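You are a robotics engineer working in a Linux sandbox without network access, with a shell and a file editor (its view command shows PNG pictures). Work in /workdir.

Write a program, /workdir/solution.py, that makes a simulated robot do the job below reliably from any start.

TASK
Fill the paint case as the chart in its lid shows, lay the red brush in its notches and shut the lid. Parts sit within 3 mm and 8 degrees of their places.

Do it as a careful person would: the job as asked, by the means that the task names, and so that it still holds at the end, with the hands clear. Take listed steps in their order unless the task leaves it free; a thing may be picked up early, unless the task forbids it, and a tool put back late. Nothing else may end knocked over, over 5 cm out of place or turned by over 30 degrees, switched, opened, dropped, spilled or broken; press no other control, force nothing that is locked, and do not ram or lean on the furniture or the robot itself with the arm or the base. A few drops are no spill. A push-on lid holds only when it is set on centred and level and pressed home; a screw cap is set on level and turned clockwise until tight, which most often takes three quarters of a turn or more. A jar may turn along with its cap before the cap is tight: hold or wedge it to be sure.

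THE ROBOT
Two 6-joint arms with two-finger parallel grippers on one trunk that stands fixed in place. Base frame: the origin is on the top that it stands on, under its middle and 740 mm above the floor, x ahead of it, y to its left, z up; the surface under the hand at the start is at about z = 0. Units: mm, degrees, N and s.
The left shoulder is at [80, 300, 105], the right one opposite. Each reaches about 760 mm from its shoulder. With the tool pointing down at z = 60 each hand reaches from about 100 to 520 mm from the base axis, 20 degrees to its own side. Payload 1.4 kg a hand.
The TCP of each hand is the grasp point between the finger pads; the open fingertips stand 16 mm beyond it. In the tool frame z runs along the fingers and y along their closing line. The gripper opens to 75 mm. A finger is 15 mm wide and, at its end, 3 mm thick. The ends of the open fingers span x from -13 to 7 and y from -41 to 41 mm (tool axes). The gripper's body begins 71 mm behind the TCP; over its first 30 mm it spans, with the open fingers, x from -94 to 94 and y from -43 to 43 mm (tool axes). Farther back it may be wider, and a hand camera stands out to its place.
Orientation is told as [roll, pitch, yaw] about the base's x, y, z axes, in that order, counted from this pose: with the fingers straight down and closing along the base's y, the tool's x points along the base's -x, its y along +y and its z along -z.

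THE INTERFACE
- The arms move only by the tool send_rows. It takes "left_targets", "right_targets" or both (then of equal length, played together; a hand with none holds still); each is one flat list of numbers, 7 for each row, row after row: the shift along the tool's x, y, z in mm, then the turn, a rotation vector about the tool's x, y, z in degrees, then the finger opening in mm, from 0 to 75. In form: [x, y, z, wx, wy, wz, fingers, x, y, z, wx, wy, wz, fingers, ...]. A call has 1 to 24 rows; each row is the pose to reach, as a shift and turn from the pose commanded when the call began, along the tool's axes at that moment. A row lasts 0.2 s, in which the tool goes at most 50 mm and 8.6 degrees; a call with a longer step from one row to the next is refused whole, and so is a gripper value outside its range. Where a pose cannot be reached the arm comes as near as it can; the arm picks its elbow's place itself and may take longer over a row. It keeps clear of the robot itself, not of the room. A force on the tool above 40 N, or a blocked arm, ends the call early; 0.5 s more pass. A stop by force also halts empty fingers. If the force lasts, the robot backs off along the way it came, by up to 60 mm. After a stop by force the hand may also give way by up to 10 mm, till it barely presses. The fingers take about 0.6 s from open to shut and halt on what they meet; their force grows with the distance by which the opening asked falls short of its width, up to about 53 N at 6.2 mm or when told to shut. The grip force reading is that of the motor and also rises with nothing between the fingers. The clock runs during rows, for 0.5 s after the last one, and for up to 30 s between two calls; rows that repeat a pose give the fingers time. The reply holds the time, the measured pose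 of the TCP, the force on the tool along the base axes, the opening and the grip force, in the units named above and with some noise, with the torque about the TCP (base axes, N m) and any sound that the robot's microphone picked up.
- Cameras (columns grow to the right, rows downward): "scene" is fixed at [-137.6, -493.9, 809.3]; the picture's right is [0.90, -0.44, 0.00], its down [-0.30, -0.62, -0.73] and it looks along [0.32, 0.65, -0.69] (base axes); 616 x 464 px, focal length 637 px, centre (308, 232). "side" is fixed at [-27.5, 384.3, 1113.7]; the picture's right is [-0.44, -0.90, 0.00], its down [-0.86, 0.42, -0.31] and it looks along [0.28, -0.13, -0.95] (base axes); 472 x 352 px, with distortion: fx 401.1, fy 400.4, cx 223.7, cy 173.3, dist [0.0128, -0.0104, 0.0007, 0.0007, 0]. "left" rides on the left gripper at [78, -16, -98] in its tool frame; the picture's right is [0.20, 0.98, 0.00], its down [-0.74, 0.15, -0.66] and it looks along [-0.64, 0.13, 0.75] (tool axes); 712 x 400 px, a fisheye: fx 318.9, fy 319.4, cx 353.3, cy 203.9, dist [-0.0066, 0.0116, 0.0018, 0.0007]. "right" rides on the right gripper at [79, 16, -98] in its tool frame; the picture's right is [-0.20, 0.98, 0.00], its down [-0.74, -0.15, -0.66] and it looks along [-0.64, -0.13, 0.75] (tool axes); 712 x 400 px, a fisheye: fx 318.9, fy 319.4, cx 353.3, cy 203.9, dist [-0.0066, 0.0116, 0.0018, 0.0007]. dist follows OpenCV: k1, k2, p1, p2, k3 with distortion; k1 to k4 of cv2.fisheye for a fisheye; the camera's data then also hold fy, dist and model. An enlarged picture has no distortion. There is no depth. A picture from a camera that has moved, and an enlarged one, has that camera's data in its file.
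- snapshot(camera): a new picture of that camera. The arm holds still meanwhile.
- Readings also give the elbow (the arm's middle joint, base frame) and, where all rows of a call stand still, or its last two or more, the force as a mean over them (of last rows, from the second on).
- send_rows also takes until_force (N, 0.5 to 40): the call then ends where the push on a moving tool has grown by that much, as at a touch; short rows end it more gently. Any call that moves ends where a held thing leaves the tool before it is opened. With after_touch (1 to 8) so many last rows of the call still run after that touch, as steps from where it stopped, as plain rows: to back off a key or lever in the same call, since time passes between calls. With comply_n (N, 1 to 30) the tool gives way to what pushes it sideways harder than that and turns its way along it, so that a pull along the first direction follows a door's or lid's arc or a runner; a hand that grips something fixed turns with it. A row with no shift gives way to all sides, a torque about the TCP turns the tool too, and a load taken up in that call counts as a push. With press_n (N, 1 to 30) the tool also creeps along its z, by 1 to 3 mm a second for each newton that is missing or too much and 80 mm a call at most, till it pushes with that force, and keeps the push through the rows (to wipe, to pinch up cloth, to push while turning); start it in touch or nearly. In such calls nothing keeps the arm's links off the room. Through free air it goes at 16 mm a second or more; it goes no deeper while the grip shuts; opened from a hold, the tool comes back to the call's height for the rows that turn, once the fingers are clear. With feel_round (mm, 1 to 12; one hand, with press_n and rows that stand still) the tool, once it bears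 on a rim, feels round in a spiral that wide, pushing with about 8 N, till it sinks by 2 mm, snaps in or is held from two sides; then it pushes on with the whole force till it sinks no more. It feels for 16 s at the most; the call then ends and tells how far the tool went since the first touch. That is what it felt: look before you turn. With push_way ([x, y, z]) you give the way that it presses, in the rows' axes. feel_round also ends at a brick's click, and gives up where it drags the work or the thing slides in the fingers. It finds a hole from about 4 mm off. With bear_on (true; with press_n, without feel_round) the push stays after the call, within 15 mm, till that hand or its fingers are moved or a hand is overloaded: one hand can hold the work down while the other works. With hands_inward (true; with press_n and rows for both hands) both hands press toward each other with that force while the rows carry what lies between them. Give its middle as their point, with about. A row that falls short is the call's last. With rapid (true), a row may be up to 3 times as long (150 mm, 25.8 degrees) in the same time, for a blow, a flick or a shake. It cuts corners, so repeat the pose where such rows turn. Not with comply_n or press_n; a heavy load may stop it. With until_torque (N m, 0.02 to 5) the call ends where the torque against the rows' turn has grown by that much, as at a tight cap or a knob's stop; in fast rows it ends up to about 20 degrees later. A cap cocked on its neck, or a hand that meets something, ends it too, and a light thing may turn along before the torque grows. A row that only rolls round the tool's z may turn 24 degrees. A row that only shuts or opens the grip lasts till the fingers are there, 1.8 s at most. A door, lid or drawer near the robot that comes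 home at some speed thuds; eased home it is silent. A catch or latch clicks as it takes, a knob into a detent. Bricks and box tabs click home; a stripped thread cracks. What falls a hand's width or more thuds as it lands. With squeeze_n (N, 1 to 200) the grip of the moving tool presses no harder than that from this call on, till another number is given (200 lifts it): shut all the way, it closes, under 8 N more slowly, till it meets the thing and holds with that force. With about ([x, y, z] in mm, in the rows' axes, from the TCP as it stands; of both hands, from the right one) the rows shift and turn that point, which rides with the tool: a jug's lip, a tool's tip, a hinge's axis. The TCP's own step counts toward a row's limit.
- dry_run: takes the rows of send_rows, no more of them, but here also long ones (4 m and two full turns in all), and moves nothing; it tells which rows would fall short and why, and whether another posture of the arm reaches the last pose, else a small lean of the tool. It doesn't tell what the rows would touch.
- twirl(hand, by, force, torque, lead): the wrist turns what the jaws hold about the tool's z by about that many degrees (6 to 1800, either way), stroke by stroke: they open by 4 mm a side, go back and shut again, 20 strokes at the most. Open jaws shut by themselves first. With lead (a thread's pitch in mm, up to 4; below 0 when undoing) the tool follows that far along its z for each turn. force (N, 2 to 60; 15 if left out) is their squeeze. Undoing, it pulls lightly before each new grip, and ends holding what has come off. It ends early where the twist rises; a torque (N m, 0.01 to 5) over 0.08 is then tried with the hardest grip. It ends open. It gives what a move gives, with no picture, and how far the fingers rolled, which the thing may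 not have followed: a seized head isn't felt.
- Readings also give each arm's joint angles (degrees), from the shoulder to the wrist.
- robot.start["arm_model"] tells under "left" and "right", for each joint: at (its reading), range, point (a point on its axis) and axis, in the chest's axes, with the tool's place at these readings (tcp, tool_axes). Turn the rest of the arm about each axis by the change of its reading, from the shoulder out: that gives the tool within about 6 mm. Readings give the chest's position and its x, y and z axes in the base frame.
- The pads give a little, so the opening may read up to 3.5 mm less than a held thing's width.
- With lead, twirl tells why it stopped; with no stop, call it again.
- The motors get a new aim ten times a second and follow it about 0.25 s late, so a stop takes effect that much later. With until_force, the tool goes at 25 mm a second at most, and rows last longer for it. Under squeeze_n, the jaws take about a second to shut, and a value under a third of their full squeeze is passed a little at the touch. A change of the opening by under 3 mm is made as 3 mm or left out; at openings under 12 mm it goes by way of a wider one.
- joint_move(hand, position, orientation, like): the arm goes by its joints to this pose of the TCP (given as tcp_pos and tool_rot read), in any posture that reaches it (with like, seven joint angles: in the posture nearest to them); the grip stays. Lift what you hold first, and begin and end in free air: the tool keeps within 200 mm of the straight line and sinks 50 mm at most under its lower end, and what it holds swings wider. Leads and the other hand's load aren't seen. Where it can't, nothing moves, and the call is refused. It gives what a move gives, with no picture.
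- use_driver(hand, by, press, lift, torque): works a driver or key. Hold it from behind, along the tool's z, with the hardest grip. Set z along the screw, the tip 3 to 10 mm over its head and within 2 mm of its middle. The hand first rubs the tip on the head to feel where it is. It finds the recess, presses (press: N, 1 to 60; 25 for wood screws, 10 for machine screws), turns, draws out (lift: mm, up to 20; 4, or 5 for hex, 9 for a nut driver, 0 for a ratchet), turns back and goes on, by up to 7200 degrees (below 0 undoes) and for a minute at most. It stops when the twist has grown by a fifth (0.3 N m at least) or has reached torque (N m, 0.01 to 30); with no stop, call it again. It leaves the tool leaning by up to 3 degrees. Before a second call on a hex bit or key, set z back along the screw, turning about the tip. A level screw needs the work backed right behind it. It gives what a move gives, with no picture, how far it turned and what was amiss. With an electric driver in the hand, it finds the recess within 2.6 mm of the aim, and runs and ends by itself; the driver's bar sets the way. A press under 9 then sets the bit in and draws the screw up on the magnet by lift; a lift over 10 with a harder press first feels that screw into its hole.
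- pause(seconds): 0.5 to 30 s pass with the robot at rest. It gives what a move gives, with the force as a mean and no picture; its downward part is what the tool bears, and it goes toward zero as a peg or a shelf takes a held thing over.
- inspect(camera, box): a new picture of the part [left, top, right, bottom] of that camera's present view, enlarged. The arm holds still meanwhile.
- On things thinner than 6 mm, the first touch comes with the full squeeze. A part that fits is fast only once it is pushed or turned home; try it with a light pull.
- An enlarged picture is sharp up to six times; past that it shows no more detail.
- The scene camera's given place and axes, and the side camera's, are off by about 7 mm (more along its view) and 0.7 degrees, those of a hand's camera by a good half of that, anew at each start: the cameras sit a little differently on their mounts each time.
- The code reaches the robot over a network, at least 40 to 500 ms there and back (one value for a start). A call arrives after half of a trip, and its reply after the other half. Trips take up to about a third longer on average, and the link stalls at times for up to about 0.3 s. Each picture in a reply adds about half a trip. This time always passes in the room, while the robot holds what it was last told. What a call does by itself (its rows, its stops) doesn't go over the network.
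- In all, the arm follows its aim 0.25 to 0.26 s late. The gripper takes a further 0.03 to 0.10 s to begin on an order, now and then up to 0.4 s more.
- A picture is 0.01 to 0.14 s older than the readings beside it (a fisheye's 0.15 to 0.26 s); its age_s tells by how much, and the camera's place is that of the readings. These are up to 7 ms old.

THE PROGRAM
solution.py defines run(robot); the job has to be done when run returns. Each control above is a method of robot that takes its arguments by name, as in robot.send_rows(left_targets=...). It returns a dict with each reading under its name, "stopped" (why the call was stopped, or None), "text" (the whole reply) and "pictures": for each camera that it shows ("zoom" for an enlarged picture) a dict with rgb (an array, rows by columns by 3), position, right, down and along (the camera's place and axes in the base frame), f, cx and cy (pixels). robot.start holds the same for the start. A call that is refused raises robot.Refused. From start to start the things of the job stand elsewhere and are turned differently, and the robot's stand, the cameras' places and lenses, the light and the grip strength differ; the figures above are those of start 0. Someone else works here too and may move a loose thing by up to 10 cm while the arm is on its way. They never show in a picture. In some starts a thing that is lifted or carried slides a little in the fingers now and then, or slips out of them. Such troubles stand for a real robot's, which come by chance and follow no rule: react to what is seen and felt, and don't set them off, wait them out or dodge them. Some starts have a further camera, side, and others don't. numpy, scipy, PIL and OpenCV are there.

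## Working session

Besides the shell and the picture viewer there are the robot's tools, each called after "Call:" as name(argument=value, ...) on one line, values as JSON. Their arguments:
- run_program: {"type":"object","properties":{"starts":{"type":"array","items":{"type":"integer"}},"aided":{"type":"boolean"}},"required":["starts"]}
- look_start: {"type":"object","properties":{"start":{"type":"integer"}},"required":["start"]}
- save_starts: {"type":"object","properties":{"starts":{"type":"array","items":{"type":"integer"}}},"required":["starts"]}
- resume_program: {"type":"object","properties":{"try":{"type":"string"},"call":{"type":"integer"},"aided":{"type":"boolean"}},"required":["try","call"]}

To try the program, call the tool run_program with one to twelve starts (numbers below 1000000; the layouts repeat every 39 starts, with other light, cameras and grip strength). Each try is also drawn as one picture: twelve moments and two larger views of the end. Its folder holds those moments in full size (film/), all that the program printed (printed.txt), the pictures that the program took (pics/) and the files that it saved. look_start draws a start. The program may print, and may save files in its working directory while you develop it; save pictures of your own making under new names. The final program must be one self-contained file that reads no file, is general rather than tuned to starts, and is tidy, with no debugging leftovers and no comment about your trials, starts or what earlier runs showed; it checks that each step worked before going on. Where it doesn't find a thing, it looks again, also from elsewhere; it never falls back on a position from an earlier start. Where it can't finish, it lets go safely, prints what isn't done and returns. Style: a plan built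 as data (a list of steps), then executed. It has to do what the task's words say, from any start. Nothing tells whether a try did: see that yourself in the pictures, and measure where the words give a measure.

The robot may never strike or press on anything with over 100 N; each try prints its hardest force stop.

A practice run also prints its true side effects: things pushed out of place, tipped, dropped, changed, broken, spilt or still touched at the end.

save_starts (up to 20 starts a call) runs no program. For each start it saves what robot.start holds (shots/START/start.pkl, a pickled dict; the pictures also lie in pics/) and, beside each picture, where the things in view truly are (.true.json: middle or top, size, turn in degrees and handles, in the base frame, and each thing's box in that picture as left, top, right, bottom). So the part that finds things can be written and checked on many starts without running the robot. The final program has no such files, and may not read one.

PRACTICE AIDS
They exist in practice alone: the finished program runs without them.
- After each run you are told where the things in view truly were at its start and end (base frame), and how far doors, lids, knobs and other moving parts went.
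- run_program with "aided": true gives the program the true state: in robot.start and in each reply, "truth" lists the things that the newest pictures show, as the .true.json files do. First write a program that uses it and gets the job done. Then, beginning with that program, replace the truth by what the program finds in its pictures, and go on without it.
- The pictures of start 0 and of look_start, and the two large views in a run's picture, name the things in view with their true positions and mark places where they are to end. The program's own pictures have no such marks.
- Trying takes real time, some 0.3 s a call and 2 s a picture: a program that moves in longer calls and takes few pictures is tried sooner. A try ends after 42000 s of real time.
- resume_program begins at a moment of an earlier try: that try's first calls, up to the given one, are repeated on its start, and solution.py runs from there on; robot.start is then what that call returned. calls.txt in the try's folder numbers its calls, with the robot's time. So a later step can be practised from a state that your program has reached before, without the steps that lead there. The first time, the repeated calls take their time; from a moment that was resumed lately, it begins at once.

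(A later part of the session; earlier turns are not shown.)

```bash
cd /workdir; cat src/30_picture.py src/40_models.py
```

```text
# ---------------------------------------------------------------------------
# Pictures
# ---------------------------------------------------------------------------

TABLE_TINT = np.exp([-0.12, 0.0, -0.22])
GREEN, WOOD, WHITE, RED, NOT_GREEN, NOT_RED = range(6)


def ramp(value, zero, one):
    return np.clip((value - zero) / (one - zero), 0, 1)


def tints(rgb):
    """Greenness and warmth of colours: the sum and the difference of log(G/B) and log(G/R)."""
    r, g, b = np.moveaxis(np.log(rgb + 3), -1, 0)
    return 2 * g - r - b, r - b


def table_gain(rgb, fallback):
    """Channel gains that give the table top its known tint, which takes the camera's colour cast out."""
    pixels = cv2.blur(rgb, (3, 3))[::4, ::4].reshape(-1, 3)
    green, warm = tints(pixels)
    table = (np.abs(green - 0.33) < 0.07) & (np.abs(warm - 0.1) < 0.22) & (pixels[:, 1] > 50)
    if table.mean() < 0.1:
        return fallback
    return (TABLE_TINT / np.median(pixels[table] / pixels[table, 1:2], 0)).astype(np.float32)


class Picture:
    """An image with its lens; pose is the camera's frame (x right, y down, z along the view), good to skew."""

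    def __init__(self, data, gain=np.ones(3, np.float32), skew=1.0):
        self.skew = np.radians(skew)
        rgb = np.asarray(data["rgb"], np.float32)
        self.gain = table_gain(rgb, gain)
        self.rgb = rgb * self.gain
        self.size = np.array(self.rgb.shape[1::-1])
        self.focal = np.array([data["f"], data.get("fy", data["f"])], float)
        self.centre = np.array([data["cx"], data["cy"]], float) - 0.5
        self.model, self.dist = data.get("model"), data.get("dist")
        axes = np.column_stack([data["right"], data["down"], data["along"]])
        self.pose = frame(Rotation.from_matrix(axes).as_matrix(), data["position"])
        self.hidden = np.zeros(self.rgb.shape[:2], np.uint8)

    @cached_property
    def kinds(self):
        """For each pixel, from 0 to 1: how much it looks like each of the kinds GREEN to NOT_RED."""
        rgb = cv2.GaussianBlur(self.rgb, (0, 0), 0.8)
        green, warm = tints(rgb)
        table = ramp(np.abs(green - 0.34), 0.17, 0.1) * ramp(np.abs(warm - 0.1), 0.36, 0.24)
        wood = ramp(warm, 0.42, 0.6) * ramp(warm, 2.0, 1.6) * ramp(green, -0.35, -0.2) * ramp(green, 0.6, 0.4)
        white = ramp(np.abs(green), 0.22, 0.14) * ramp(np.abs(warm - 0.12), 0.5, 0.35) * ramp(rgb[..., 1], 50, 75)
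        red = ramp(green, -0.4, -0.7) * ramp(warm, 0.5, 0.8)
        return np.stack([table, wood, white, red, 1 - table, 1 - red])

    def project(self, points):
        """Pixels of points given in the camera's frame; points behind it land far outside."""
        depth = points[..., 2:]
        xy = points[..., :2] / np.maximum(depth, 1e-3)
        if self.model == "fisheye":
            r = norm(xy)[..., None] + 1e-9
            a = np.arctan(r)
            xy = xy / r * a * (1 + sum(k * a ** (2 * n + 2) for n, k in enumerate(self.dist)))
            depth = np.where(a < 1.13, depth, -1)
        elif self.model == "radial":
            r = np.minimum(norm(xy)[..., None], 1.0)
            xy = xy * (1 + self.dist[0] * r ** 2 + self.dist[1] * r ** 4)
        return np.where(depth > 1, np.clip(xy * self.focal + self.centre, -2e4, 2e4), -2e4)

    def pixels(self, points):
        return self.project(apply(inv(self.pose), points))

    def rays(self, pixels):
        """Directions in the camera's frame."""
        xy = (np.asarray(pixels, float) - self.centre) / self.focal
        if self.model == "fisheye":
            r = norm(xy)[..., None] + 1e-9
            a = r
            for _ in range(4):
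                a = r / (1 + sum(k * a ** (2 * n + 2) for n, k in enumerate(self.dist)))
            xy = xy / r * np.tan(np.minimum(a, 1.5))
        return np.concatenate([xy, np.ones(xy.shape[:-1] + (1,))], -1)

    def on_plane(self, pixels, z):
        d = self.rays(pixels) @ self.pose[:3, :3].T
        return self.pose[:3, 3] + d * ((z - self.pose[2, 3]) / np.minimum(d[..., 2:], -1e-3))

    def shows(self, pixels, border=2):
        inside = ((pixels >= border) & (pixels < self.size - 1 - border)).all(-1)
        at = np.where(inside[..., None], pixels, 0).astype(int)
        return inside & (self.hidden[at[..., 1], at[..., 0]] == 0)

    def sample(self, pixels, image=None):
        image = self.rgb if image is None else image
        at = np.asarray(pixels, np.float32).reshape(-1, 2)
        padded = np.zeros((len(at) // 1024 * 1024 + 1024, 2), np.float32)
        padded[:len(at)] = at
        values = cv2.remap(image, padded.reshape(-1, 1024, 2), None, cv2.INTER_LINEAR, borderMode=cv2.BORDER_REPLICATE)
        return values.reshape((-1,) + image.shape[2:])[:len(at)].reshape(np.shape(pixels)[:-1] + image.shape[2:])

    def hide(self, points, grow=0):
        """Mark what a convex body covers as hidden; its points are given in the camera's frame."""
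        pixels = self.project(points[points[:, 2] > 12])
        pixels = pixels[(np.abs(pixels) < 1.9e4).all(1)]
        if len(pixels) > 2:
            hull = cv2.convexHull(np.round(pixels).astype(np.int32))
            cv2.fillConvexPoly(self.hidden, hull, 1)
            if grow:
                cv2.polylines(self.hidden, [hull], True, 1, 2 * int(np.ceil(grow)))

    def hide_balls(self, centres, radii):
        """Mark what balls cover as hidden; their centres are given in the base frame."""
        local = apply(inv(self.pose), centres)
        for at, point, radius in zip(self.project(local), local, radii):
            if np.abs(at).max() < 3000 and point[2] > radius:
                size = self.focal[0] * (radius / (norm(point) if self.model == "fisheye" else point[2]) + self.skew)
                cv2.circle(self.hidden, (int(at[0]), int(at[1])), int(size), 1, -1)

    def sharpness(self, points):
        """Pixels to a millimetre at these points."""
        return self.focal[0] / norm(points - self.pose[:3, 3])

    def doubt(self, points):
        """How far off (mm) a point on the table may be placed by this picture."""
        way = self.pose[:3, 3] - points
        return 3 + self.skew * norm(way) ** 2 / np.maximum(way[..., 2], 1)

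    def eye(self, pose):
        """The camera's place in the frame of a thing."""
        return (inv(pose) @ self.pose)[..., :3, 3]


# ---------------------------------------------------------------------------
# Rough search: a thing is a set of marks, rows of point, kind, gain if it matches and loss if not
# ---------------------------------------------------------------------------

def marks(points, kind, gain=1.0, loss=1.0):
    points = np.asarray(points, float).reshape(-1, 3)
    return np.hstack([points, np.tile((kind, gain, loss), (len(points), 1))])


def likeness(picture, poses, thing, solids=()):
    """For each pose in the base frame: the marks' score, and the most that those in view could score."""
    pixels = picture.project(apply(inv(picture.pose) @ poses, thing[:, :3]))
    shown = picture.shows(pixels, 0) & in_sight(thing[:, :3], picture.eye(poses)[..., None, :], solids)
    at = np.where(shown[..., None], pixels + 0.5, 0).astype(int)
    match = picture.kinds[thing[:, 3].astype(int), at[..., 1], at[..., 0]]
    return (shown * (match * (thing[:, 4] + thing[:, 5]) - thing[:, 5])).sum(-1), shown @ thing[:, 4]


def match(picture, poses, thing, solids=(), least=0.5):
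    """The share of the best possible score; marks out of view count as misses if less than `least` are in view."""
    score, most = likeness(picture, poses, thing, solids)
    return score / np.maximum(most, least * thing[:, 4].sum())


def moves(reach, step, turn, turn_step):
    """Level shifts and turns that fill a disc and a fan."""
    def both_ways(limit, stride):
        return stride * np.arange(-int(limit / stride), int(limit / stride) + 1)
    x, y, yaw = grid(both_ways(reach, step), both_ways(reach, step), both_ways(turn, turn_step)).T
    return frame(rot(2, yaw), np.column_stack([x, y, 0 * x]))[np.hypot(x, y) <= 1.2 * reach]


def seek(score, guess, stages, keep=1):
    """Search round the guess in ever finer stages of moves; the best poses, best first."""
    poses = guess.reshape(-1, 4, 4)
    for stage in stages:
        poses = (poses[:, None] @ stage).reshape(-1, 4, 4)
        values = np.concatenate([score(poses[k:k + 2000]) for k in range(0, len(poses), 2000)])
        stride = np.diff(np.unique(np.round(stage[:, 0, 3], 3)), append=np.inf)[0]
        best = []
        while len(best) < keep and values.max() > -np.inf:
            best.append(poses[values.argmax()])
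            alike = np.abs(wrap(yaw_of(poses) - yaw_of(best[-1]))) < 25
            values[alike & (norm(poses[:, :2, 3] - best[-1][:2, 3]) < 2.5 * stride)] = -np.inf
        poses = np.array(best)
    return poses


# ---------------------------------------------------------------------------
# Fine fit: a thing is a set of edges, rows of point, direction, outward direction and kind
# ---------------------------------------------------------------------------

ANY_EDGE, WHITE_ENDS, WHITE_BEGINS, WOOD_ENDS, DARK_ENDS, RED_ENDS = range(6)
EDGE_COLOURS = np.array([(0, 0, 0), (0.4, 0, -1.0), (0.25, 0.4, 0.35), (-0.8, 0.8, 0), (0.3, 0.4, 0.3),
                         (-0.45, 0.85, 0)], np.float32)


def edge_points(a, b, outward, step, kind):
    """Rows along a straight edge, short of its ends."""
    a, b = np.asarray(a, float), np.asarray(b, float)
    count = max(2, int(round(norm(b - a) / step)))
    points = a + np.outer((np.arange(count) + 1.0) / (count + 1), b - a)
    return np.hstack([points, np.tile(np.r_[unit(b - a), outward, kind], (count, 1))])


def outline(low, high, radius, eye, step, kind):
    """Edges along the silhouette of a box with rounded edges."""
    centre, half = np.add(high, low) / 2, np.subtract(high, low) / 2 - radius
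    rows = [np.zeros((0, 10))]
    for axis in range(3):
        along, first, second = np.roll(np.eye(3), -axis, 0)
        for u, v in itertools.product((first, -first), (second, -second)):
            middle = centre + (u + v) * half
            if ((eye - middle) @ u > radius) != ((eye - middle) @ v > radius) and half[axis] > step:
                outward = unit(np.cross(along, eye - middle))
                outward *= np.sign(outward @ (u + v))
                middle = middle + radius * outward
                rows.append(edge_points(middle - along * half, middle + along * half, outward, step, kind))
    return np.vstack(rows)


def find_edges(picture, pose, edges, reach):
    """Search across the edges of a thing (pose: thing to camera). Gives pixels, normals and weights."""
    at = picture.project(apply(pose, edges[:, :3]))
    along = unit(picture.project(apply(pose, edges[:, :3] + 0.3 * edges[:, 3:6])) - at)
    outward = picture.project(apply(pose, edges[:, :3] + 0.3 * edges[:, 6:9])) - at
    normal = along[:, ::-1] * (-1, 1)
    normal *= np.sign((normal * outward).sum(1))[:, None]
    offsets = np.arange(-np.ceil(reach) - 3, np.ceil(reach) + 3.1, 0.5)
    across = at[:, None] + offsets[:, None] * normal[:, None]
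    values = sum(picture.sample(across + k * along[:, None]) for k in (-1.5, 0, 1.5)) / 3
    slope = ndimage.gaussian_filter1d(values, 2.0, axis=1, order=1)
    kind = edges[:, 9].astype(int)
    strength = (slope * EDGE_COLOURS[kind][:, None]).sum(2)
    size = norm(slope) / 2
    strength = np.where((kind == ANY_EDGE)[:, None] | (kind == WHITE_BEGINS)[:, None] & (strength > 0), size, strength)
    inner = strength[:, 1:-1]
    peak = (inner >= strength[:, :-2]) & (inner > strength[:, 2:]) & (np.abs(offsets[1:-1]) <= reach + 0.5)
    score = np.where(peak, inner * np.exp(-0.5 * (offsets[1:-1] / reach) ** 2), 0)
    k, rows = score.argmax(1) + 1, np.arange(len(edges))
    left, middle, right = strength[rows, k - 1], strength[rows, k], strength[rows, k + 1]
    nudge = np.clip(0.5 * (left - right) / np.minimum(left - 2 * middle + right, -1e-6), -1, 1)
    found = at + (offsets[k] + 0.5 * nudge)[:, None] * normal
    weight = ramp(middle / (values.max((1, 2)) + 20), 0.005, 0.015) * (score.max(1) > 0)
    return found, normal, np.where(picture.shows(at, 4), weight * picture.shows(found, 4), np.nan)


@dataclass
class Fit:
    pose: np.ndarray
    found: float = 0.0
    shown: int = 0
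    covariance: np.ndarray = None

    @property
    def share(self):
        return self.found / max(self.shown, 1)


def fit_edges(picture, guess, edges_from, reaches, spread, prior=None):
    """Move a thing (base frame) till its edges lie on the picture's, held to the prior within the spread."""
    pose = inv(picture.pose) @ guess
    prior = pose if prior is None else inv(picture.pose) @ prior
    stiffness = np.diag(1 / np.square(spread))
    probes = from_vector(np.eye(6) * 0.01)
    for reach in reaches:
        edges = edges_from(inv(pose)[:3, 3])
        found, normal, weight = find_edges(picture, pose, edges, reach)
        shown = ~np.isnan(weight)
        points, found, normal, weight = edges[shown, :3], found[shown], normal[shown], weight[shown]
        scale = max(0.7, reach / 2.5)

        def misses(p):
            return ((picture.project(apply(p, points)) - found) * normal).sum(-1)

        for _ in range(3):
            miss = misses(pose)
            slopes = (misses(pose @ probes) - miss).T / 0.01
            w = weight / (1 + (miss / scale) ** 2) ** 2 / scale ** 2
            information = slopes.T @ (slopes * w[:, None]) + stiffness
            pull = slopes.T @ (w * miss) + stiffness @ to_vector(inv(prior) @ pose)
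            pose = pose @ from_vector(-np.linalg.solve(information, pull))
    return Fit(picture.pose @ pose, weight @ (np.abs(misses(pose)) < 1.2), len(points), np.linalg.inv(information))


# ---------------------------------------------------------------------------
# How the things look
# ---------------------------------------------------------------------------

HERE = np.eye(4)
FOUR_WAYS = np.array([(1.0, 0, 0), (-1, 0, 0), (0, 1, 0), (0, -1, 0)])
PAN_MARKS = np.vstack([
    marks(grid((0,), (-9, 0, 9), (15.2,)), NOT_GREEN), marks(loop(10, 16, 15.1, 7), NOT_GREEN, 1.0, 1.5),
    marks([loop(12.1, 18.1, z, 10) for z in (3, 10)], WHITE, 0.7, 0.4),
    marks([loop(16, 22, z, 12) for z in (0, 15)], GREEN, 0.4, 0.4)])
PAN_SOLID = [pan_block(HERE)]
BLOB_CORE = marks(grid((-6, 0, 6), (-6, 0, 6), (15,)), NOT_GREEN)
BLOB_RING = marks(apply(frame(rot(2, np.arange(0, 360, 30))), [(34, 0, 7)]), GREEN, 1.0, 0.0)
BRUSH_MARKS = np.vstack([
    marks(line((-73, 0, 0), (FERRULE_X - 3, 0, 0), 5), RED),
    marks(grid(np.linspace(-70, 60, 10), (-11, 11), (0,)), NOT_RED, 0.2, 1.0),
    marks(grid((-92, -84, 37, 44, 51), (0,), (0,)), NOT_RED, 0.4, 1.0),
    marks(grid((38, 46, 54, 68), (0,), (0,)), NOT_GREEN, 0.7, 0.7),
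    marks(grid((-90, -70, 70, 90), (-22, 22), (0,)), GREEN, 0.3, 0.0)])


def paint_edges(eye, step):
    x, y = PAINT_HALF
    return outline((-x, -y, PAINT_Z[0]), (x, y, PAINT_Z[1]), 0.0, eye, step, WHITE_BEGINS)


def pan_edges(eye, painted=True):
    """The outline of a pan and of its paint; if that is as white as the pan, the near edges of its top instead."""
    half = np.r_[PAN[:2] / 2, 0]
    rows = [outline(-half, half + (0, 0, PAINT_Z[0]), PAN_ROUND, eye, 1.5, ANY_EDGE)]
    if eye[2] > PAN[2] and painted:
        rows.append(paint_edges(eye, 1.5))
    for outward in FOUR_WAYS if eye[2] > PAN[2] and not painted else []:
        if (eye - outward * half) @ outward > 0:
            middle, along = outward * (half - 0.3) + (0, 0, PAINT_Z[0] - 0.3), np.cross(outward, (0, 0, 1)) * (half - 1)
            rows.append(edge_points(middle - along, middle + along, outward, 1.5, ANY_EDGE))
    return np.vstack(rows)


def brush_edges(eye):
    """The outline of the red handle."""
    toward = unit(eye * (0, 1, 1))
    across = np.cross((1, 0, 0), toward)
    rows = [edge_points((-62, 0, 0) + s * BRUSH_RADIUS * across, (FERRULE_X, 0, 0) + s * BRUSH_RADIUS * across,
                        s * across, 2, RED_ENDS) for s in (1, -1)]
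    for x, radius, outward in ((FERRULE_X, BRUSH_RADIUS - 0.2, 1), (-BRUSH_HALF, 1.5 * (eye[0] < -BRUSH_HALF), -1)):
        middle = (x, 0, 0) + radius * toward
        rows.append(edge_points(middle - 1.3 * across, middle + 1.3 * across, (outward, 0, 0), 0.25, RED_ENDS))
    return np.vstack(rows)


def seated_blocks(filled, pad):
    return [pan_block(shift(*WELLS[k], FLOOR_Z), pad) for k in filled]


def well_edges(x, y):
    """The upper edges of a well's four walls."""
    half = np.r_[WELL_HALF, 0]
    rows = []
    for inward in FOUR_WAYS:
        middle, along = (x, y, TRAY_Z) - inward * half, np.cross(inward, (0, 0, 1)) * half
        rows.append(edge_points(middle - along, middle + along, inward, 4, WHITE_ENDS))
    return np.vstack(rows)


WELL_EDGES = [well_edges(*well) for well in WELLS]


def case_edges(filled, lid, eye):
    """The edges of the white tray and the case's outline, as far as the eye sees them."""
    rows = []
    for k in set(range(len(WELLS))) - set(filled):
        top, foot = WELL_EDGES[k].copy(), WELL_EDGES[k].copy()
        top[:, 2] -= 0.15 * (((eye - top[:, :3]) * top[:, 6:9]).sum(1) > 0)
        foot[:, 2] = FLOOR_Z
        mouth = foot[:, :3] + (eye - foot[:, :3]) * (TRAY_Z - FLOOR_Z) / (eye[2] - FLOOR_Z)
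        rows += [top, foot[(np.abs(mouth[:, :2] - WELLS[k]) < np.subtract(WELL_HALF, 0.8)).all(1)]]
    side, front, back = TRAY
    rows += [edge_points((s * side, front, TRAY_Z), (s * side, back, TRAY_Z), (s, 0, 0), 4, WHITE_ENDS) for s in (-1, 1)]
    rows.append(edge_points((-side, back, TRAY_Z), (side, back, TRAY_Z), (0, 1, 0), 4, WHITE_ENDS))
    z = FLOOR_Z if eye[1] < front else TRAY_Z
    rows.append(edge_points((-side, front, z), (side, front, z), (0, -1, 0), 4, WHITE_ENDS))
    rim = outline((-CASE_HALF[0], -CASE_HALF[1], TRAY_Z - 11), (*CASE_HALF, TRAY_Z + 0.5), 1.0, eye, 8, WOOD_ENDS)
    edges = np.vstack(rows + [rim[rim[:, 1] < CASE_HALF[1] - 5]])
    covers = seated_blocks(filled, 1.5) + [Box(b.pose, b.half, 1.5) for b in notch_blocks(HERE)]
    rows = [edges[in_sight(edges[:, :3], eye, covers)]]
    for seat in (np.r_[WELLS[k], FLOOR_Z] for k in filled):
        rows.append(paint_edges(eye - seat, 7) + np.r_[seat, np.zeros(7)])
    edges = np.vstack(rows)
    return edges[in_sight(edges[:, :3], eye, lid_blocks(HERE, lid))]


def finger_edges(opening):
    """The outline of the open fingers' ends as the hand's camera sees it."""
    rows = []
    for s in (1, -1):
        inner = s * opening / 2
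        rows += [edge_points((6.8, inner + s * 2.0, 15), (6.8, inner + s * 7.4, -12), (1, s, 0), 1.5, DARK_ENDS),
                 edge_points((-5.3, inner, 15), (-26.5, inner, -11.5), (-1, -s, 0), 2, DARK_ENDS),
                 edge_points((4, inner, 15.5), (-5, inner, 15.2), (0, -s, 0), 1, DARK_ENDS),
                 edge_points((6.8, inner + s * 1.1, 14.7), (6.8, inner + s * 2.1, 14.7), (1, 0, 1), 0.2, DARK_ENDS)]
    return np.vstack(rows)


CASE_SOLID = [block(HERE, (-CASE_HALF[0], -CASE_HALF[1], 0), (*CASE_HALF, TRAY_Z - 1))]


def tray_marks(filled):
    """Marks on the tray, in its empty wells and on the wood round it, and on the table outside."""
    side, front, back = TRAY
    bars = [(35.0 * k + 1.5 * np.sign(k) * (abs(k) == 3), y, TRAY_Z) for k in range(-3, 4) for y in (-24, -4, 32, 52)]
    bands = grid(np.linspace(-105, 105, 13), (-36.5, 14, 67), (TRAY_Z,))
    wells = [(x + dx, y + dy, TRAY_Z - 1) for k, (x, y) in enumerate(WELLS) if k not in filled
             for dx, dy in grid((-6, 6), (-11, 11))]
    channel = grid((-100, -75, -55, -20, 0, 20, 55, 75, 100), (-52, -66), (TRAY_Z - 1,))
    outside = loop(CASE_HALF[0] + 16, CASE_HALF[1] + 16, 0, 25)
    return np.vstack([marks(bars, WHITE), marks(bands, WHITE), marks(wells, WOOD), marks(channel, WOOD),
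                      marks(loop(side + 3.5, back + 3.5, TRAY_Z, 25), WOOD),
                      marks(outside[outside[:, 1] < CASE_HALF[1]], GREEN, 0.4, 0.8)])


def shut_edges(eye):
    return outline((-CASE_HALF[0], -CASE_HALF[1], 0), (*CASE_HALF, HINGE[2] + LID_OUTER), 1.0, eye, 4, WOOD_ENDS)


SHUT_MARKS = np.vstack([marks(grid(np.linspace(-116, 116, 14), np.linspace(-74, 74, 9), (HINGE[2] + LID_OUTER + 1,)), WOOD),
                        marks(loop(CASE_HALF[0] + 7, CASE_HALF[1] + 7, HINGE[2] + LID_OUTER, 10), GREEN, 1.0, 0.3)])
```

```bash
cd /workdir; cat src/45_table.py src/47_find.py src/50_arm.py
```

```text
# ---------------------------------------------------------------------------
# The table top
# ---------------------------------------------------------------------------

def disc(radius):
    return cv2.getStructuringElement(cv2.MORPH_ELLIPSE, (2 * int(round(radius)) + 1,) * 2)


class Table:
    """A map of where the top was seen bare. As an obstacle, it is every wide patch that was not.

    Beyond the top's outline those are walls; within it, the leaflet, which leans back from its long front edge.
    """

    STEP = 5.0
    XS, YS = np.arange(-450, 950, STEP), np.arange(-950, 950, STEP)
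    CELLS = grid(XS, YS, (0,)).reshape(len(XS), len(YS), 3)
    TALL, WIDE, LEAN = 275.0, 150.0, 0.44
    top = np.inf

    def __init__(self):
        self.bare = np.zeros(self.CELLS.shape[:2], bool)
        self.unseen = np.ones(self.bare.shape)
        self.lean = np.zeros(3)
        self.to_tall = self.to_wall = self.to_edge = np.zeros(self.bare.shape)

    def add(self, picture, blockers):
        """Note the bare table that a picture shows, and where it shows something else."""
        green = cv2.morphologyEx(np.uint8(picture.kinds[GREEN] > 0.5), cv2.MORPH_CLOSE, disc(2))
        sure = cv2.erode(green, disc(0.7 * picture.skew * picture.focal[0]))
        pixels = picture.pixels(self.CELLS)
        shown = picture.shows(pixels) & (picture.doubt(self.CELLS) < 40)
        cells, pixels = self.CELLS[shown], pixels[shown]
        self.bare[shown] |= picture.sample(pixels, sure) > 0
        plain = ramp(picture.sharpness(cells), 0.35, 0.7) * in_sight(cells, picture.pose[:3, 3], blockers)
        self.unseen[shown] *= 1 - plain * np.where(picture.sample(pixels, green) > 0, 0.98, 0.65)

    def under(self, boxes, margin):
        mask = np.zeros(self.bare.shape, np.uint8)
        for box in boxes:
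            corners = (box.corners()[:, 1::-1] - (self.YS[0], self.XS[0])) / self.STEP
            cv2.fillConvexPoly(mask, cv2.convexHull(np.round(corners).astype(np.int32)), 1)
        return cv2.dilate(mask, disc(margin / self.STEP)) > 0

    def update(self, known):
        """Work the distances out anew; known are boxes that account for what is not bare."""
        _, labels, stats, _ = cv2.connectedComponentsWithStats(np.uint8(self.bare))
        low = self.bare & (stats[labels, cv2.CC_STAT_AREA] * self.STEP ** 2 > 4000) | self.under(known, 15)
        table = cv2.fillConvexPoly(np.zeros(low.shape, np.uint8), cv2.convexHull(cv2.findNonZero(np.uint8(low))), 1)
        room = np.maximum.accumulate(table[::-1])[::-1]
        doubtful = np.uint8(~low & (room == table))
        wide = cv2.morphologyEx(doubtful, cv2.MORPH_OPEN, disc(self.WIDE / 2 / self.STEP))
        tall = doubtful & cv2.dilate(wide, disc(0.22 * self.WIDE / self.STEP))
        self.to_tall, self.to_wall, self.to_edge = self._signed(1 - tall), self._signed(room), self._signed(table)
        foot = (self.to_tall < 0) & (self.to_tall > -8) & (self.to_edge > 15) & (self.unseen < 0.6)
        self.lean = self.LEAN * self._across(self.CELLS[foot])

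    def _across(self, cells):
        """The way, from the robot, across a long straight row of these cells; zero if there is none."""
        ways = rot(2, np.arange(-58, 59, 2)) @ (1.0, 0, 0)
        counts = [np.convolve(np.histogram(cells @ way, np.arange(0, 1000, 5))[0], np.ones(3)).max() for way in ways]
        return ways[np.argmax(np.convolve(counts, np.ones(5), "same"))] * (max(counts) * self.STEP > 270)

    def _signed(self, free):
        inside, outside = (cv2.distanceTransform(mask, cv2.DIST_L2, 5) for mask in (free, 1 - free))
        return self.STEP * (inside - outside)

    def at(self, values, points):
        index = (points[..., :2] - (self.XS[0], self.YS[0])) / self.STEP + 0.5
        index = np.clip(index, 0, np.subtract(values.shape, 1)).astype(int)
        return values[index[..., 0], index[..., 1]]

    def distance(self, points):
        foot = points - self.lean * np.clip(points[..., 2:], 0, self.TALL)
        beside = np.maximum(self.at(self.to_tall, points), 0.9 * self.at(self.to_tall, foot))
        above = points[..., 2] - self.TALL
        tall = np.where((beside > 0) & (above > 0), np.hypot(beside, above), np.maximum(beside, above))
        return np.minimum(tall, self.at(self.to_wall, points))


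# ---------------------------------------------------------------------------
# Finding things in a picture
# ---------------------------------------------------------------------------

NEAR_STAGES = [moves(15, 3, 4, 2), moves(2, 1, 1, 1)]
FINE_STAGES = [moves(4, 4, 3, 3), moves(3, 1, 2, 1)]
ON_TABLE = (9, 9, 4, 3, 3, 6)
TABLE_SHADE, RIM_SHADE, PAINT_SHEEN, PAPER = 0.72, 1.0, 0.06, (1.02, 0.92, 0.86)
CLOSE = 3.2


def reaches(picture, pose, slack):
    """Ever shorter search lengths (pixels) for a thing whose guess may be slack mm off."""
    first = max(3.0, slack * picture.sharpness(pose[:3, 3]))
    return (*np.geomspace(first, 2, 2 + int(2.2 * np.log(first / 2))), 2)


def level_frames(points, yaws=(0,)):
    return frame(rot(2, np.asarray(yaws, float))[None], np.asarray(points)[:, None]).reshape(-1, 4, 4)


def peaks(poses, values, least, apart, most):
    """The best poses that score at least so much and lie well apart."""
    values, best = values.copy(), []
    while len(best) < most and len(values) and values.max() >= least:
        best.append(poses[values.argmax()])
        values[norm(poses[:, :2, 3] - best[-1][:2, 3]) < apart] = -np.inf
    return best


def scored(score, poses):
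    return np.concatenate([score(poses[k:k + 3000]) for k in range(0, len(poses), 3000)] + [[]])


def fit_case(picture, guess, filled, lid, slack=3.0):
    """The case's fit near a guess, or None if the picture does not bear it out."""
    fit = fit_edges(picture, guess, lambda eye: case_edges(filled, lid, eye), reaches(picture, guess, slack), [9] * 6)
    if fit.share < 0.62 or fit.found < 70 or tilt_of(fit.pose) > 9 or abs(fit.pose[2, 3]) > 30:
        return None
    thing, solids = tray_marks(filled), CASE_SOLID + lid_blocks(HERE, lid) + seated_blocks(filled, 1.0)
    thing = thing[(thing[:, 3] != WOOD) | (unit(picture.eye(fit.pose) - thing[:, :3])[:, 2] > 0.5)]
    return fit if match(picture, fit.pose[None], thing, solids, 0.15)[0] > 0.45 else None


def find_case(picture, guesses, stages, filled, lid):
    """Search for the case from a set of level guesses."""
    thing, solids = tray_marks(filled), CASE_SOLID + lid_blocks(HERE, lid)[:1]

    def score(poses):
        return likeness(picture, poses, thing, solids)[0]

    if len(guesses) > 300:
        guesses = guesses[np.argsort(scored(lambda poses: likeness(picture, poses, thing[::5])[0], guesses))[-300:]]
    fits = [fit_case(picture, pose, filled, lid, 5.0) for pose in seek(score, guesses, stages, 4)]
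    return max(filter(None, fits), key=lambda fit: fit.found * fit.share, default=None)


def fit_pan(picture, guess, slack=3.0, spread=ON_TABLE):
    """A pan's fit near a guess, or None. White paint shows no edge, so it is also tried without."""
    for painted, least in ((True, 0.62), (False, 0.7)):
        fit = fit_edges(picture, guess, partial(pan_edges, painted=painted), reaches(picture, guess, slack), spread)
        if fit.share > least and fit.found > 22:
            return fit
    return None


def find_pans(picture, places):
    """Fits of the pans that stand upright on the table at any of these places."""
    def score(poses):
        return match(picture, poses, PAN_MARKS, PAN_SOLID)

    places = places[picture.shows(picture.pixels(places), 0) & (picture.sharpness(places) > 0.42)]
    poses = level_frames(places)
    poses = poses[scored(lambda some: match(picture, some, BLOB_CORE), poses) > 0.5]
    poses = poses[scored(lambda some: match(picture, some, BLOB_RING), poses) > 0.45]
    poses = level_frames(poses[:, :3, 3], range(0, 180, 20))
    fits = []
    for pose in peaks(poses, scored(score, poses), 0.42, 26, 24):
        pose = seek(score, pose, [moves(3, 1.5, 12, 4)])[0]
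        in_view = picture.shows(picture.pixels(apply(pose, loop(12, 18, PAN[2], 4)))).mean() > 0.7
        fit = fit_pan(picture, pose, 4.0) if in_view and score(pose[None])[0] > 0.52 else None
        if fit and score(fit.pose[None])[0] > 0.55:
            fits.append(fit)
    return fits


def find_lodged_pan(picture, case, seat):
    """The frame, in the case's, of a pan in or on the rim of a well, or None."""
    def edges(guess, painted):
        def above_tray(eye):
            rows = pan_edges(eye, painted)
            return rows[apply(guess, rows[:, :3])[:, 2] > TRAY_Z + 3]
        return above_tray

    leans = [(0, 0, 0, 0, 0, 0), (0, 0, 5, 0, 0, 0)] + [v for s in (1, -1) for v in (
        (0, 0, 2.5, 8 * s, 0, 0), (0, 0, 2.5, 0, 12 * s, 0))]
    for painted in (True, False):
        fits = [fit_edges(picture, case @ guess, edges(guess, painted), reaches(picture, case @ guess, 1.5),
                          (2, 2, 2, 3, 3, 3)) for guess in seat @ from_vector(leans)]
        best = max(fits, key=lambda fit: fit.share + 0.08 * (fit is fits[0]))
        if best.share > 0.6 and best.found > 15:
            return inv(case) @ best.pose
    return None


def sits(pan, seat):
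    off = inv(seat) @ pan
    return norm(off[:2, 3]) < 2.5 and off[2, 3] < 1.9 and tilt_of(off) < 4.5


def fit_brush(picture, guess, slack=4.0, spread=(9, 9, 2, 0.1, 1, 6)):
    fit = fit_edges(picture, guess, brush_edges, reaches(picture, guess, slack), spread)
    return fit if fit.share > 0.7 and fit.found > 25 else None


def find_brush(picture, heights):
    """The fit of a brush that lies level at one of these heights, or None."""
    def score(poses):
        return match(picture, poses, BRUSH_MARKS, least=0.8)

    red = np.argwhere((picture.kinds[RED] > 0.7) & (picture.hidden == 0))[:, ::-1]
    fits = []
    for z in heights if len(red) else ():
        places = picture.on_plane(red, z)
        places = np.unique(np.round(places[picture.sharpness(places) > 0.42] / (5, 5, 0.5)) * (5, 5, 0.5), axis=0)
        poses = level_frames(places, range(0, 360, 6)) @ shift((BRUSH_HALF - FERRULE_X) / 2)
        for pose in peaks(poses, scored(score, poses), 0.45, 60, 2):
            fit = fit_brush(picture, seek(score, pose, [moves(5, 1, 4, 1)])[0])
            if fit:
                fits.append((score(fit.pose[None])[0] + fit.share, fit))
    rating, fit = max(fits, key=lambda rated: rated[0], default=(0, None))
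    return fit if rating > 1.45 else None


def find_shut_case(picture, guess):
    """The fit of the case with its lid down, or None."""
    guess = seek(lambda poses: likeness(picture, poses, SHUT_MARKS)[0], guess, [moves(40, 4, 9, 3), moves(3, 1, 2, 1)])[0]
    fit = fit_edges(picture, guess, shut_edges, reaches(picture, guess, 6), (9, 9, 2, 1, 1, 5))
    covered = match(picture, fit.pose[None], SHUT_MARKS[SHUT_MARKS[:, 3] == WOOD], least=0.3)[0] > 0.7
    return fit if covered and fit.share > 0.65 and fit.found > 30 and tilt_of(fit.pose) < 3 else None


def colour_at(picture, points, least=0.5):
    """The median colour at those of the points that the picture shows, if enough of them."""
    pixels = picture.pixels(points)
    shown = picture.shows(pixels)
    return np.median(picture.sample(pixels[shown]), 0) if shown.mean() >= least else None


def pan_colour(picture, pose):
    """The paint's colour as it would be on white paper, judged by the pan's white rim or else by the table round it."""
    paint = colour_at(picture, apply(pose, grid(np.linspace(-6, 6, 5), np.linspace(-11, 11, 7), (PAN[2],))))
    if picture.sharpness(pose[:3, 3]) > CLOSE:
        rim = picture.pixels(apply(pose, loop(11.2, 17.2, PAINT_Z[0], 1)))
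        rim = picture.sample(rim[picture.shows(rim)])
        return None if paint is None or len(rim) < 40 else paint / np.percentile(rim[:, 1], 70) * RIM_SHADE - PAINT_SHEEN
    pixels = picture.pixels(apply(level(pose), np.vstack([loop(12 + d, 18 + d, 0, 5) for d in (10, 18)])))
    pixels = pixels[picture.shows(pixels) & (picture.sample(pixels, picture.kinds[GREEN]) > 0.7)]
    if paint is None or len(pixels) < 8:
        return None
    return paint / np.percentile(picture.sample(pixels)[:, 1], 65) * TABLE_SHADE - PAINT_SHEEN


def swatch_colour(picture, case, k):
    """A swatch's colour against that of the paper beside it."""
    swatch = lid_frame(case, LID_OPEN) @ shift(*SWATCHES[k])
    if unit(picture.eye(swatch))[2] > -0.4:
        return None
    ink = colour_at(picture, apply(swatch, grid(np.linspace(-7, 7, 5), np.linspace(-11, 11, 7), (0,))), 0.7)
    paper = colour_at(picture, apply(swatch, grid((-17.5, 17.5), np.linspace(-12, 12, 7), (0,))))
    if ink is None or paper is None or abs(tints(paper)[0]) > 0.2 or paper[1] < 50:
        return None
    return ink / paper * PAPER


# ---------------------------------------------------------------------------
# Driving one arm
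# ---------------------------------------------------------------------------

class Setback(Exception):
    """A step did not go as planned; it may be tried again after a fresh look."""


RIGHT_MOUNT = from_vector([78.5, 16.2, -97.8, -29.5, -36.28, 96.85])
MOUNT = {"right": RIGHT_MOUNT, "left": np.diag([1, -1, 1, 1.0]) @ RIGHT_MOUNT @ np.diag([-1, 1, 1, 1.0])}
OPEN = 75.0


def finger_hulls(opening):
    """Convex pieces of the gripper, in the tool frame."""
    hulls = [np.array([(x, s * (opening / 2 + y), z) for z, front, back, thick in pair
                       for x in (front, back) for y in (0, thick)])
             for s in (1, -1) for pair in zip(FINGER, FINGER[1:])]
    return hulls + [grid((-96, 15), (-62, 62), (-56, -75))]


class Arm:
    """Poses given to and taken from an arm are true ones: the readings, corrected by learned joint offsets."""

    OFFSET_SPREAD = np.array([0.3, 0.8, 0.8, 2.0, 2.0, 2.0])

    def __init__(self, robot, side):
        self.robot, self.side = robot, side
        self.gain, self.mount, self.mount_known = np.ones(3, np.float32), MOUNT[side], False
        self.offsets, self.offset_covariance = np.zeros(6), np.diag(self.OFFSET_SPREAD ** 2)
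        self.take_readings(robot.start)
        self.sent, self.opening = self.read, min(self.width, OPEN)
        self.load, self.at_lid, self.spoilt = None, None, []
        self.lens = self.adopt(robot.start["pictures"][side])

    def take_readings(self, reply):
        roll, pitch, yaw = reply[self.side + "_tool_rot"]
        self.read = frame(rot(2, yaw) @ rot(1, pitch) @ rot(0, roll) @ TOOL_DOWN, reply[self.side + "_tcp_pos"])
        self.width = reply[self.side + "_width"]

    def offset(self, tools, offsets):
        return links_of(self.side, joints_of(self.side, tools) + offsets)[3]

    @property
    def tool(self):
        return self.offset(self.read, self.offsets)

    @property
    def aim(self):
        return self.offset(self.sent, self.offsets)

    def shadow(self):
        """The strip of table under the arm."""
        base = arm_base(self.side)
        x, y = self.tool[:2, 3] - base[:2]
        return block(flat(*base[:2], np.degrees(np.arctan2(y, x))), (-90, -70, 0), (np.hypot(x, y), 70, 1))

    def hide_load(self, picture, pad):
        picture.hide(apply(inv(self.mount), self.load.part.block(self.load.held, pad).corners()), 1)

    def load_balls(self):
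        return None if self.load is None else self.load.balls()

    def balls(self, tool=None):
        return arm_balls(self.side, joints_of(self.side, self.tool if tool is None else tool), self.width,
                         self.load_balls())

    def move(self, tools=None, opening=None, pace=1.0, rest=1, **options):
        """Pass through the tool frames; pace 1 is 10 mm or 2 degrees a row. opening may be given for each frame."""
        opening = np.clip(self.opening if opening is None else opening, 0, OPEN)
        rows, openings = [self.sent], np.atleast_1d(opening)
        if tools is not None:
            corners = np.concatenate([[self.sent], self.offset(np.reshape(tools, (-1, 4, 4)), -self.offsets)])
            legs = to_vector(inv(corners[:-1]) @ corners[1:])
            times = np.r_[0, np.cumsum(np.maximum(norm(legs[:, :3]) / 10, norm(legs[:, 3:]) / 2) / pace + 1e-6)]
            places = np.interp(np.linspace(0, times[-1], int(times[-1]) + 2)[1:], times, np.arange(len(times)))
            leg = np.minimum(places.astype(int), len(legs) - 1)
            rows = list(corners[leg] @ from_vector(legs[leg] * (places - leg)[:, None]))
            openings = np.interp(places, np.arange(1, len(times)), np.broadcast_to(opening, len(legs)))
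        self.play(rows + rows[-1:] * rest, np.r_[openings, [openings[-1]] * rest], **options)

    def play(self, rows, openings, **options):
        """Send poses, in the arm's own reckoning, one to a row."""
        for first in range(0, len(rows), 24):
            part, self.opening = np.array(rows[first:first + 24]), openings[first:first + 24][-1]
            targets = np.column_stack([to_vector(inv(self.sent) @ part), openings[first:first + 24]])
            reply = self.robot.send_rows(**{self.side + "_targets": targets.ravel().tolist()}, **options)
            self.take_readings(reply)
            astray = norm(self.read[:3, 3] - part[-1, :3, 3]) > 25
            self.sent = self.read if reply["stopped"] or astray else part[-1]
            if reply["stopped"] or astray:
                raise Setback(reply["stopped"] or f"the {self.side} arm fell short of its aim")
            if self.load and self.width < self.load.width - 4:
                raise Setback(f"the {self.load.part.NAME} left the {self.side} hand")

    def settle(self, tool, way=(0, 0, -6.0)):
        """Arrive along the way with every joint turning, so that play and friction are taken up alike each time."""
        end = joints_of(self.side, tool)
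        lead = joints_of(self.side, shift(*np.negative(way)) @ tool) - end
        lead = np.where(np.abs(lead) < 0.02, 1, np.sign(lead)) * np.maximum(np.abs(lead), (0.8, 0.6, 0.6, 1.1, 1.1, 1.1))
        start = links_of(self.side, end + lead)[3]
        count = int(max(norm(start[:3, 3] - self.aim[:3, 3]) / 15, norm(to_vector(inv(self.aim) @ start)[3:]) / 4)) + 1
        tools = [*between(self.aim, start, np.arange(1, count + 1) / count),
                 *links_of(self.side, end + np.outer((1, 0.65, 0.3, 0, 0), lead))[3]]
        self.play(list(self.offset(np.array(tools), -self.offsets)), np.full(len(tools), self.opening))

    def follow(self, tools, openings, stride):
        """Go along tool frames, so many at a time, making up for how far the arm has sagged or trailed so far."""
        for first in range(0, len(tools), stride):
            lag = np.clip(self.aim[:3, 3] - self.tool[:3, 3], -12, 12)
            self.move(shift(*lag) @ np.array(tools[first:first + stride]), openings[first:first + stride], pace=0.7)

    def lower(self, point, height, up):
        """Sink, by the readings, till a point in the tool's frame is down at a height along up."""
        for _ in range(3):
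            left = apply(self.tool, point) @ up - height
            if left < 0.7:
                break
            self.move(shift(*-min(left, 8.0) * up) @ self.aim, pace=0.3)

    def look(self, at=None, half_width=200):
        """An enlarged picture from the hand's camera round a point, with the fingers marked as hidden."""
        self.lens.pose = self.tool @ self.mount
        middle = self.lens.centre if at is None else self.lens.pixels(np.array([at]))[0]
        half = np.minimum(half_width, self.lens.size / 2)
        middle = np.clip(middle, half, self.lens.size - half)
        box = np.round(np.r_[middle - half, middle + half]).astype(int).tolist()
        return self.adopt(self.robot.inspect(camera=self.side, box=box)["pictures"]["zoom"])

    def glance(self):
        return self.adopt(self.robot.snapshot(camera=self.side)["pictures"][self.side])

    def adopt(self, data):
        picture = Picture(data, self.gain, 1.0 + 0.6 * np.sqrt(self.offset_covariance[3:5, 3:5].trace() / 2))
        self.gain = picture.gain
        if not self.mount_known:
            self.find_mount(picture)
        picture.pose = self.tool @ self.mount
        for hull in finger_hulls(self.width):
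            picture.hide(apply(inv(self.mount), hull), picture.focal[0] * (0.002 if self.mount_known else 0.04))
        return picture

    def find_mount(self, picture):
        """Find where the camera really sits on the hand from how it sees the open fingers."""
        if self.width < 55:
            return
        picture.pose = MOUNT[self.side]
        reaches = np.array((14, 9, 6, 4, 3, 2, 2)) * max(1, picture.focal[0] / 450)
        fits = [fit_edges(picture, shift(*picture.pose[:3, :3] @ seed), lambda eye: finger_edges(self.width), reaches,
                          (4, 4, 4, 0.4, 0.4, 0.4), HERE) for seed in grid((-3, 3), (0,), (-5, 5))]
        best = max(fits, key=lambda fit: fit.found)
        if best.share > 0.78 and best.shown > 60:
            self.mount, self.mount_known = inv(best.pose) @ picture.pose, True

    def learn_level(self, picture, fit, height=0.0):
        """Refine the joint offsets from a thing that lies flat at a known height; moves picture and fit along."""
        in_tool = inv(self.tool) @ fit.pose

        def faults(offsets):
            pose = self.offset(self.read, offsets) @ in_tool
            return np.stack([pose[..., 2, 3] - height, -np.degrees(pose[..., 2, 1]), np.degrees(pose[..., 2, 0])], -1)

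        fault = faults(self.offsets)
        slopes = (faults(self.offsets + 0.1 * np.eye(6)) - fault).T / 0.1
        covariance = self.offset_covariance + np.diag((0.06 * self.OFFSET_SPREAD) ** 2)
        noise = 9 * fit.covariance[2:5, 2:5] + np.diag([0.6, 0.25, 0.25]) ** 2
        spread = slopes @ covariance @ slopes.T + noise
        if fault @ np.linalg.solve(spread, fault) < 60:
            gain = covariance @ slopes.T @ np.linalg.inv(spread)
            self.offsets = self.offsets - gain @ fault
            self.offset_covariance = covariance - gain @ slopes @ covariance
            picture.pose, fit.pose = self.tool @ self.mount, self.tool @ in_tool
```

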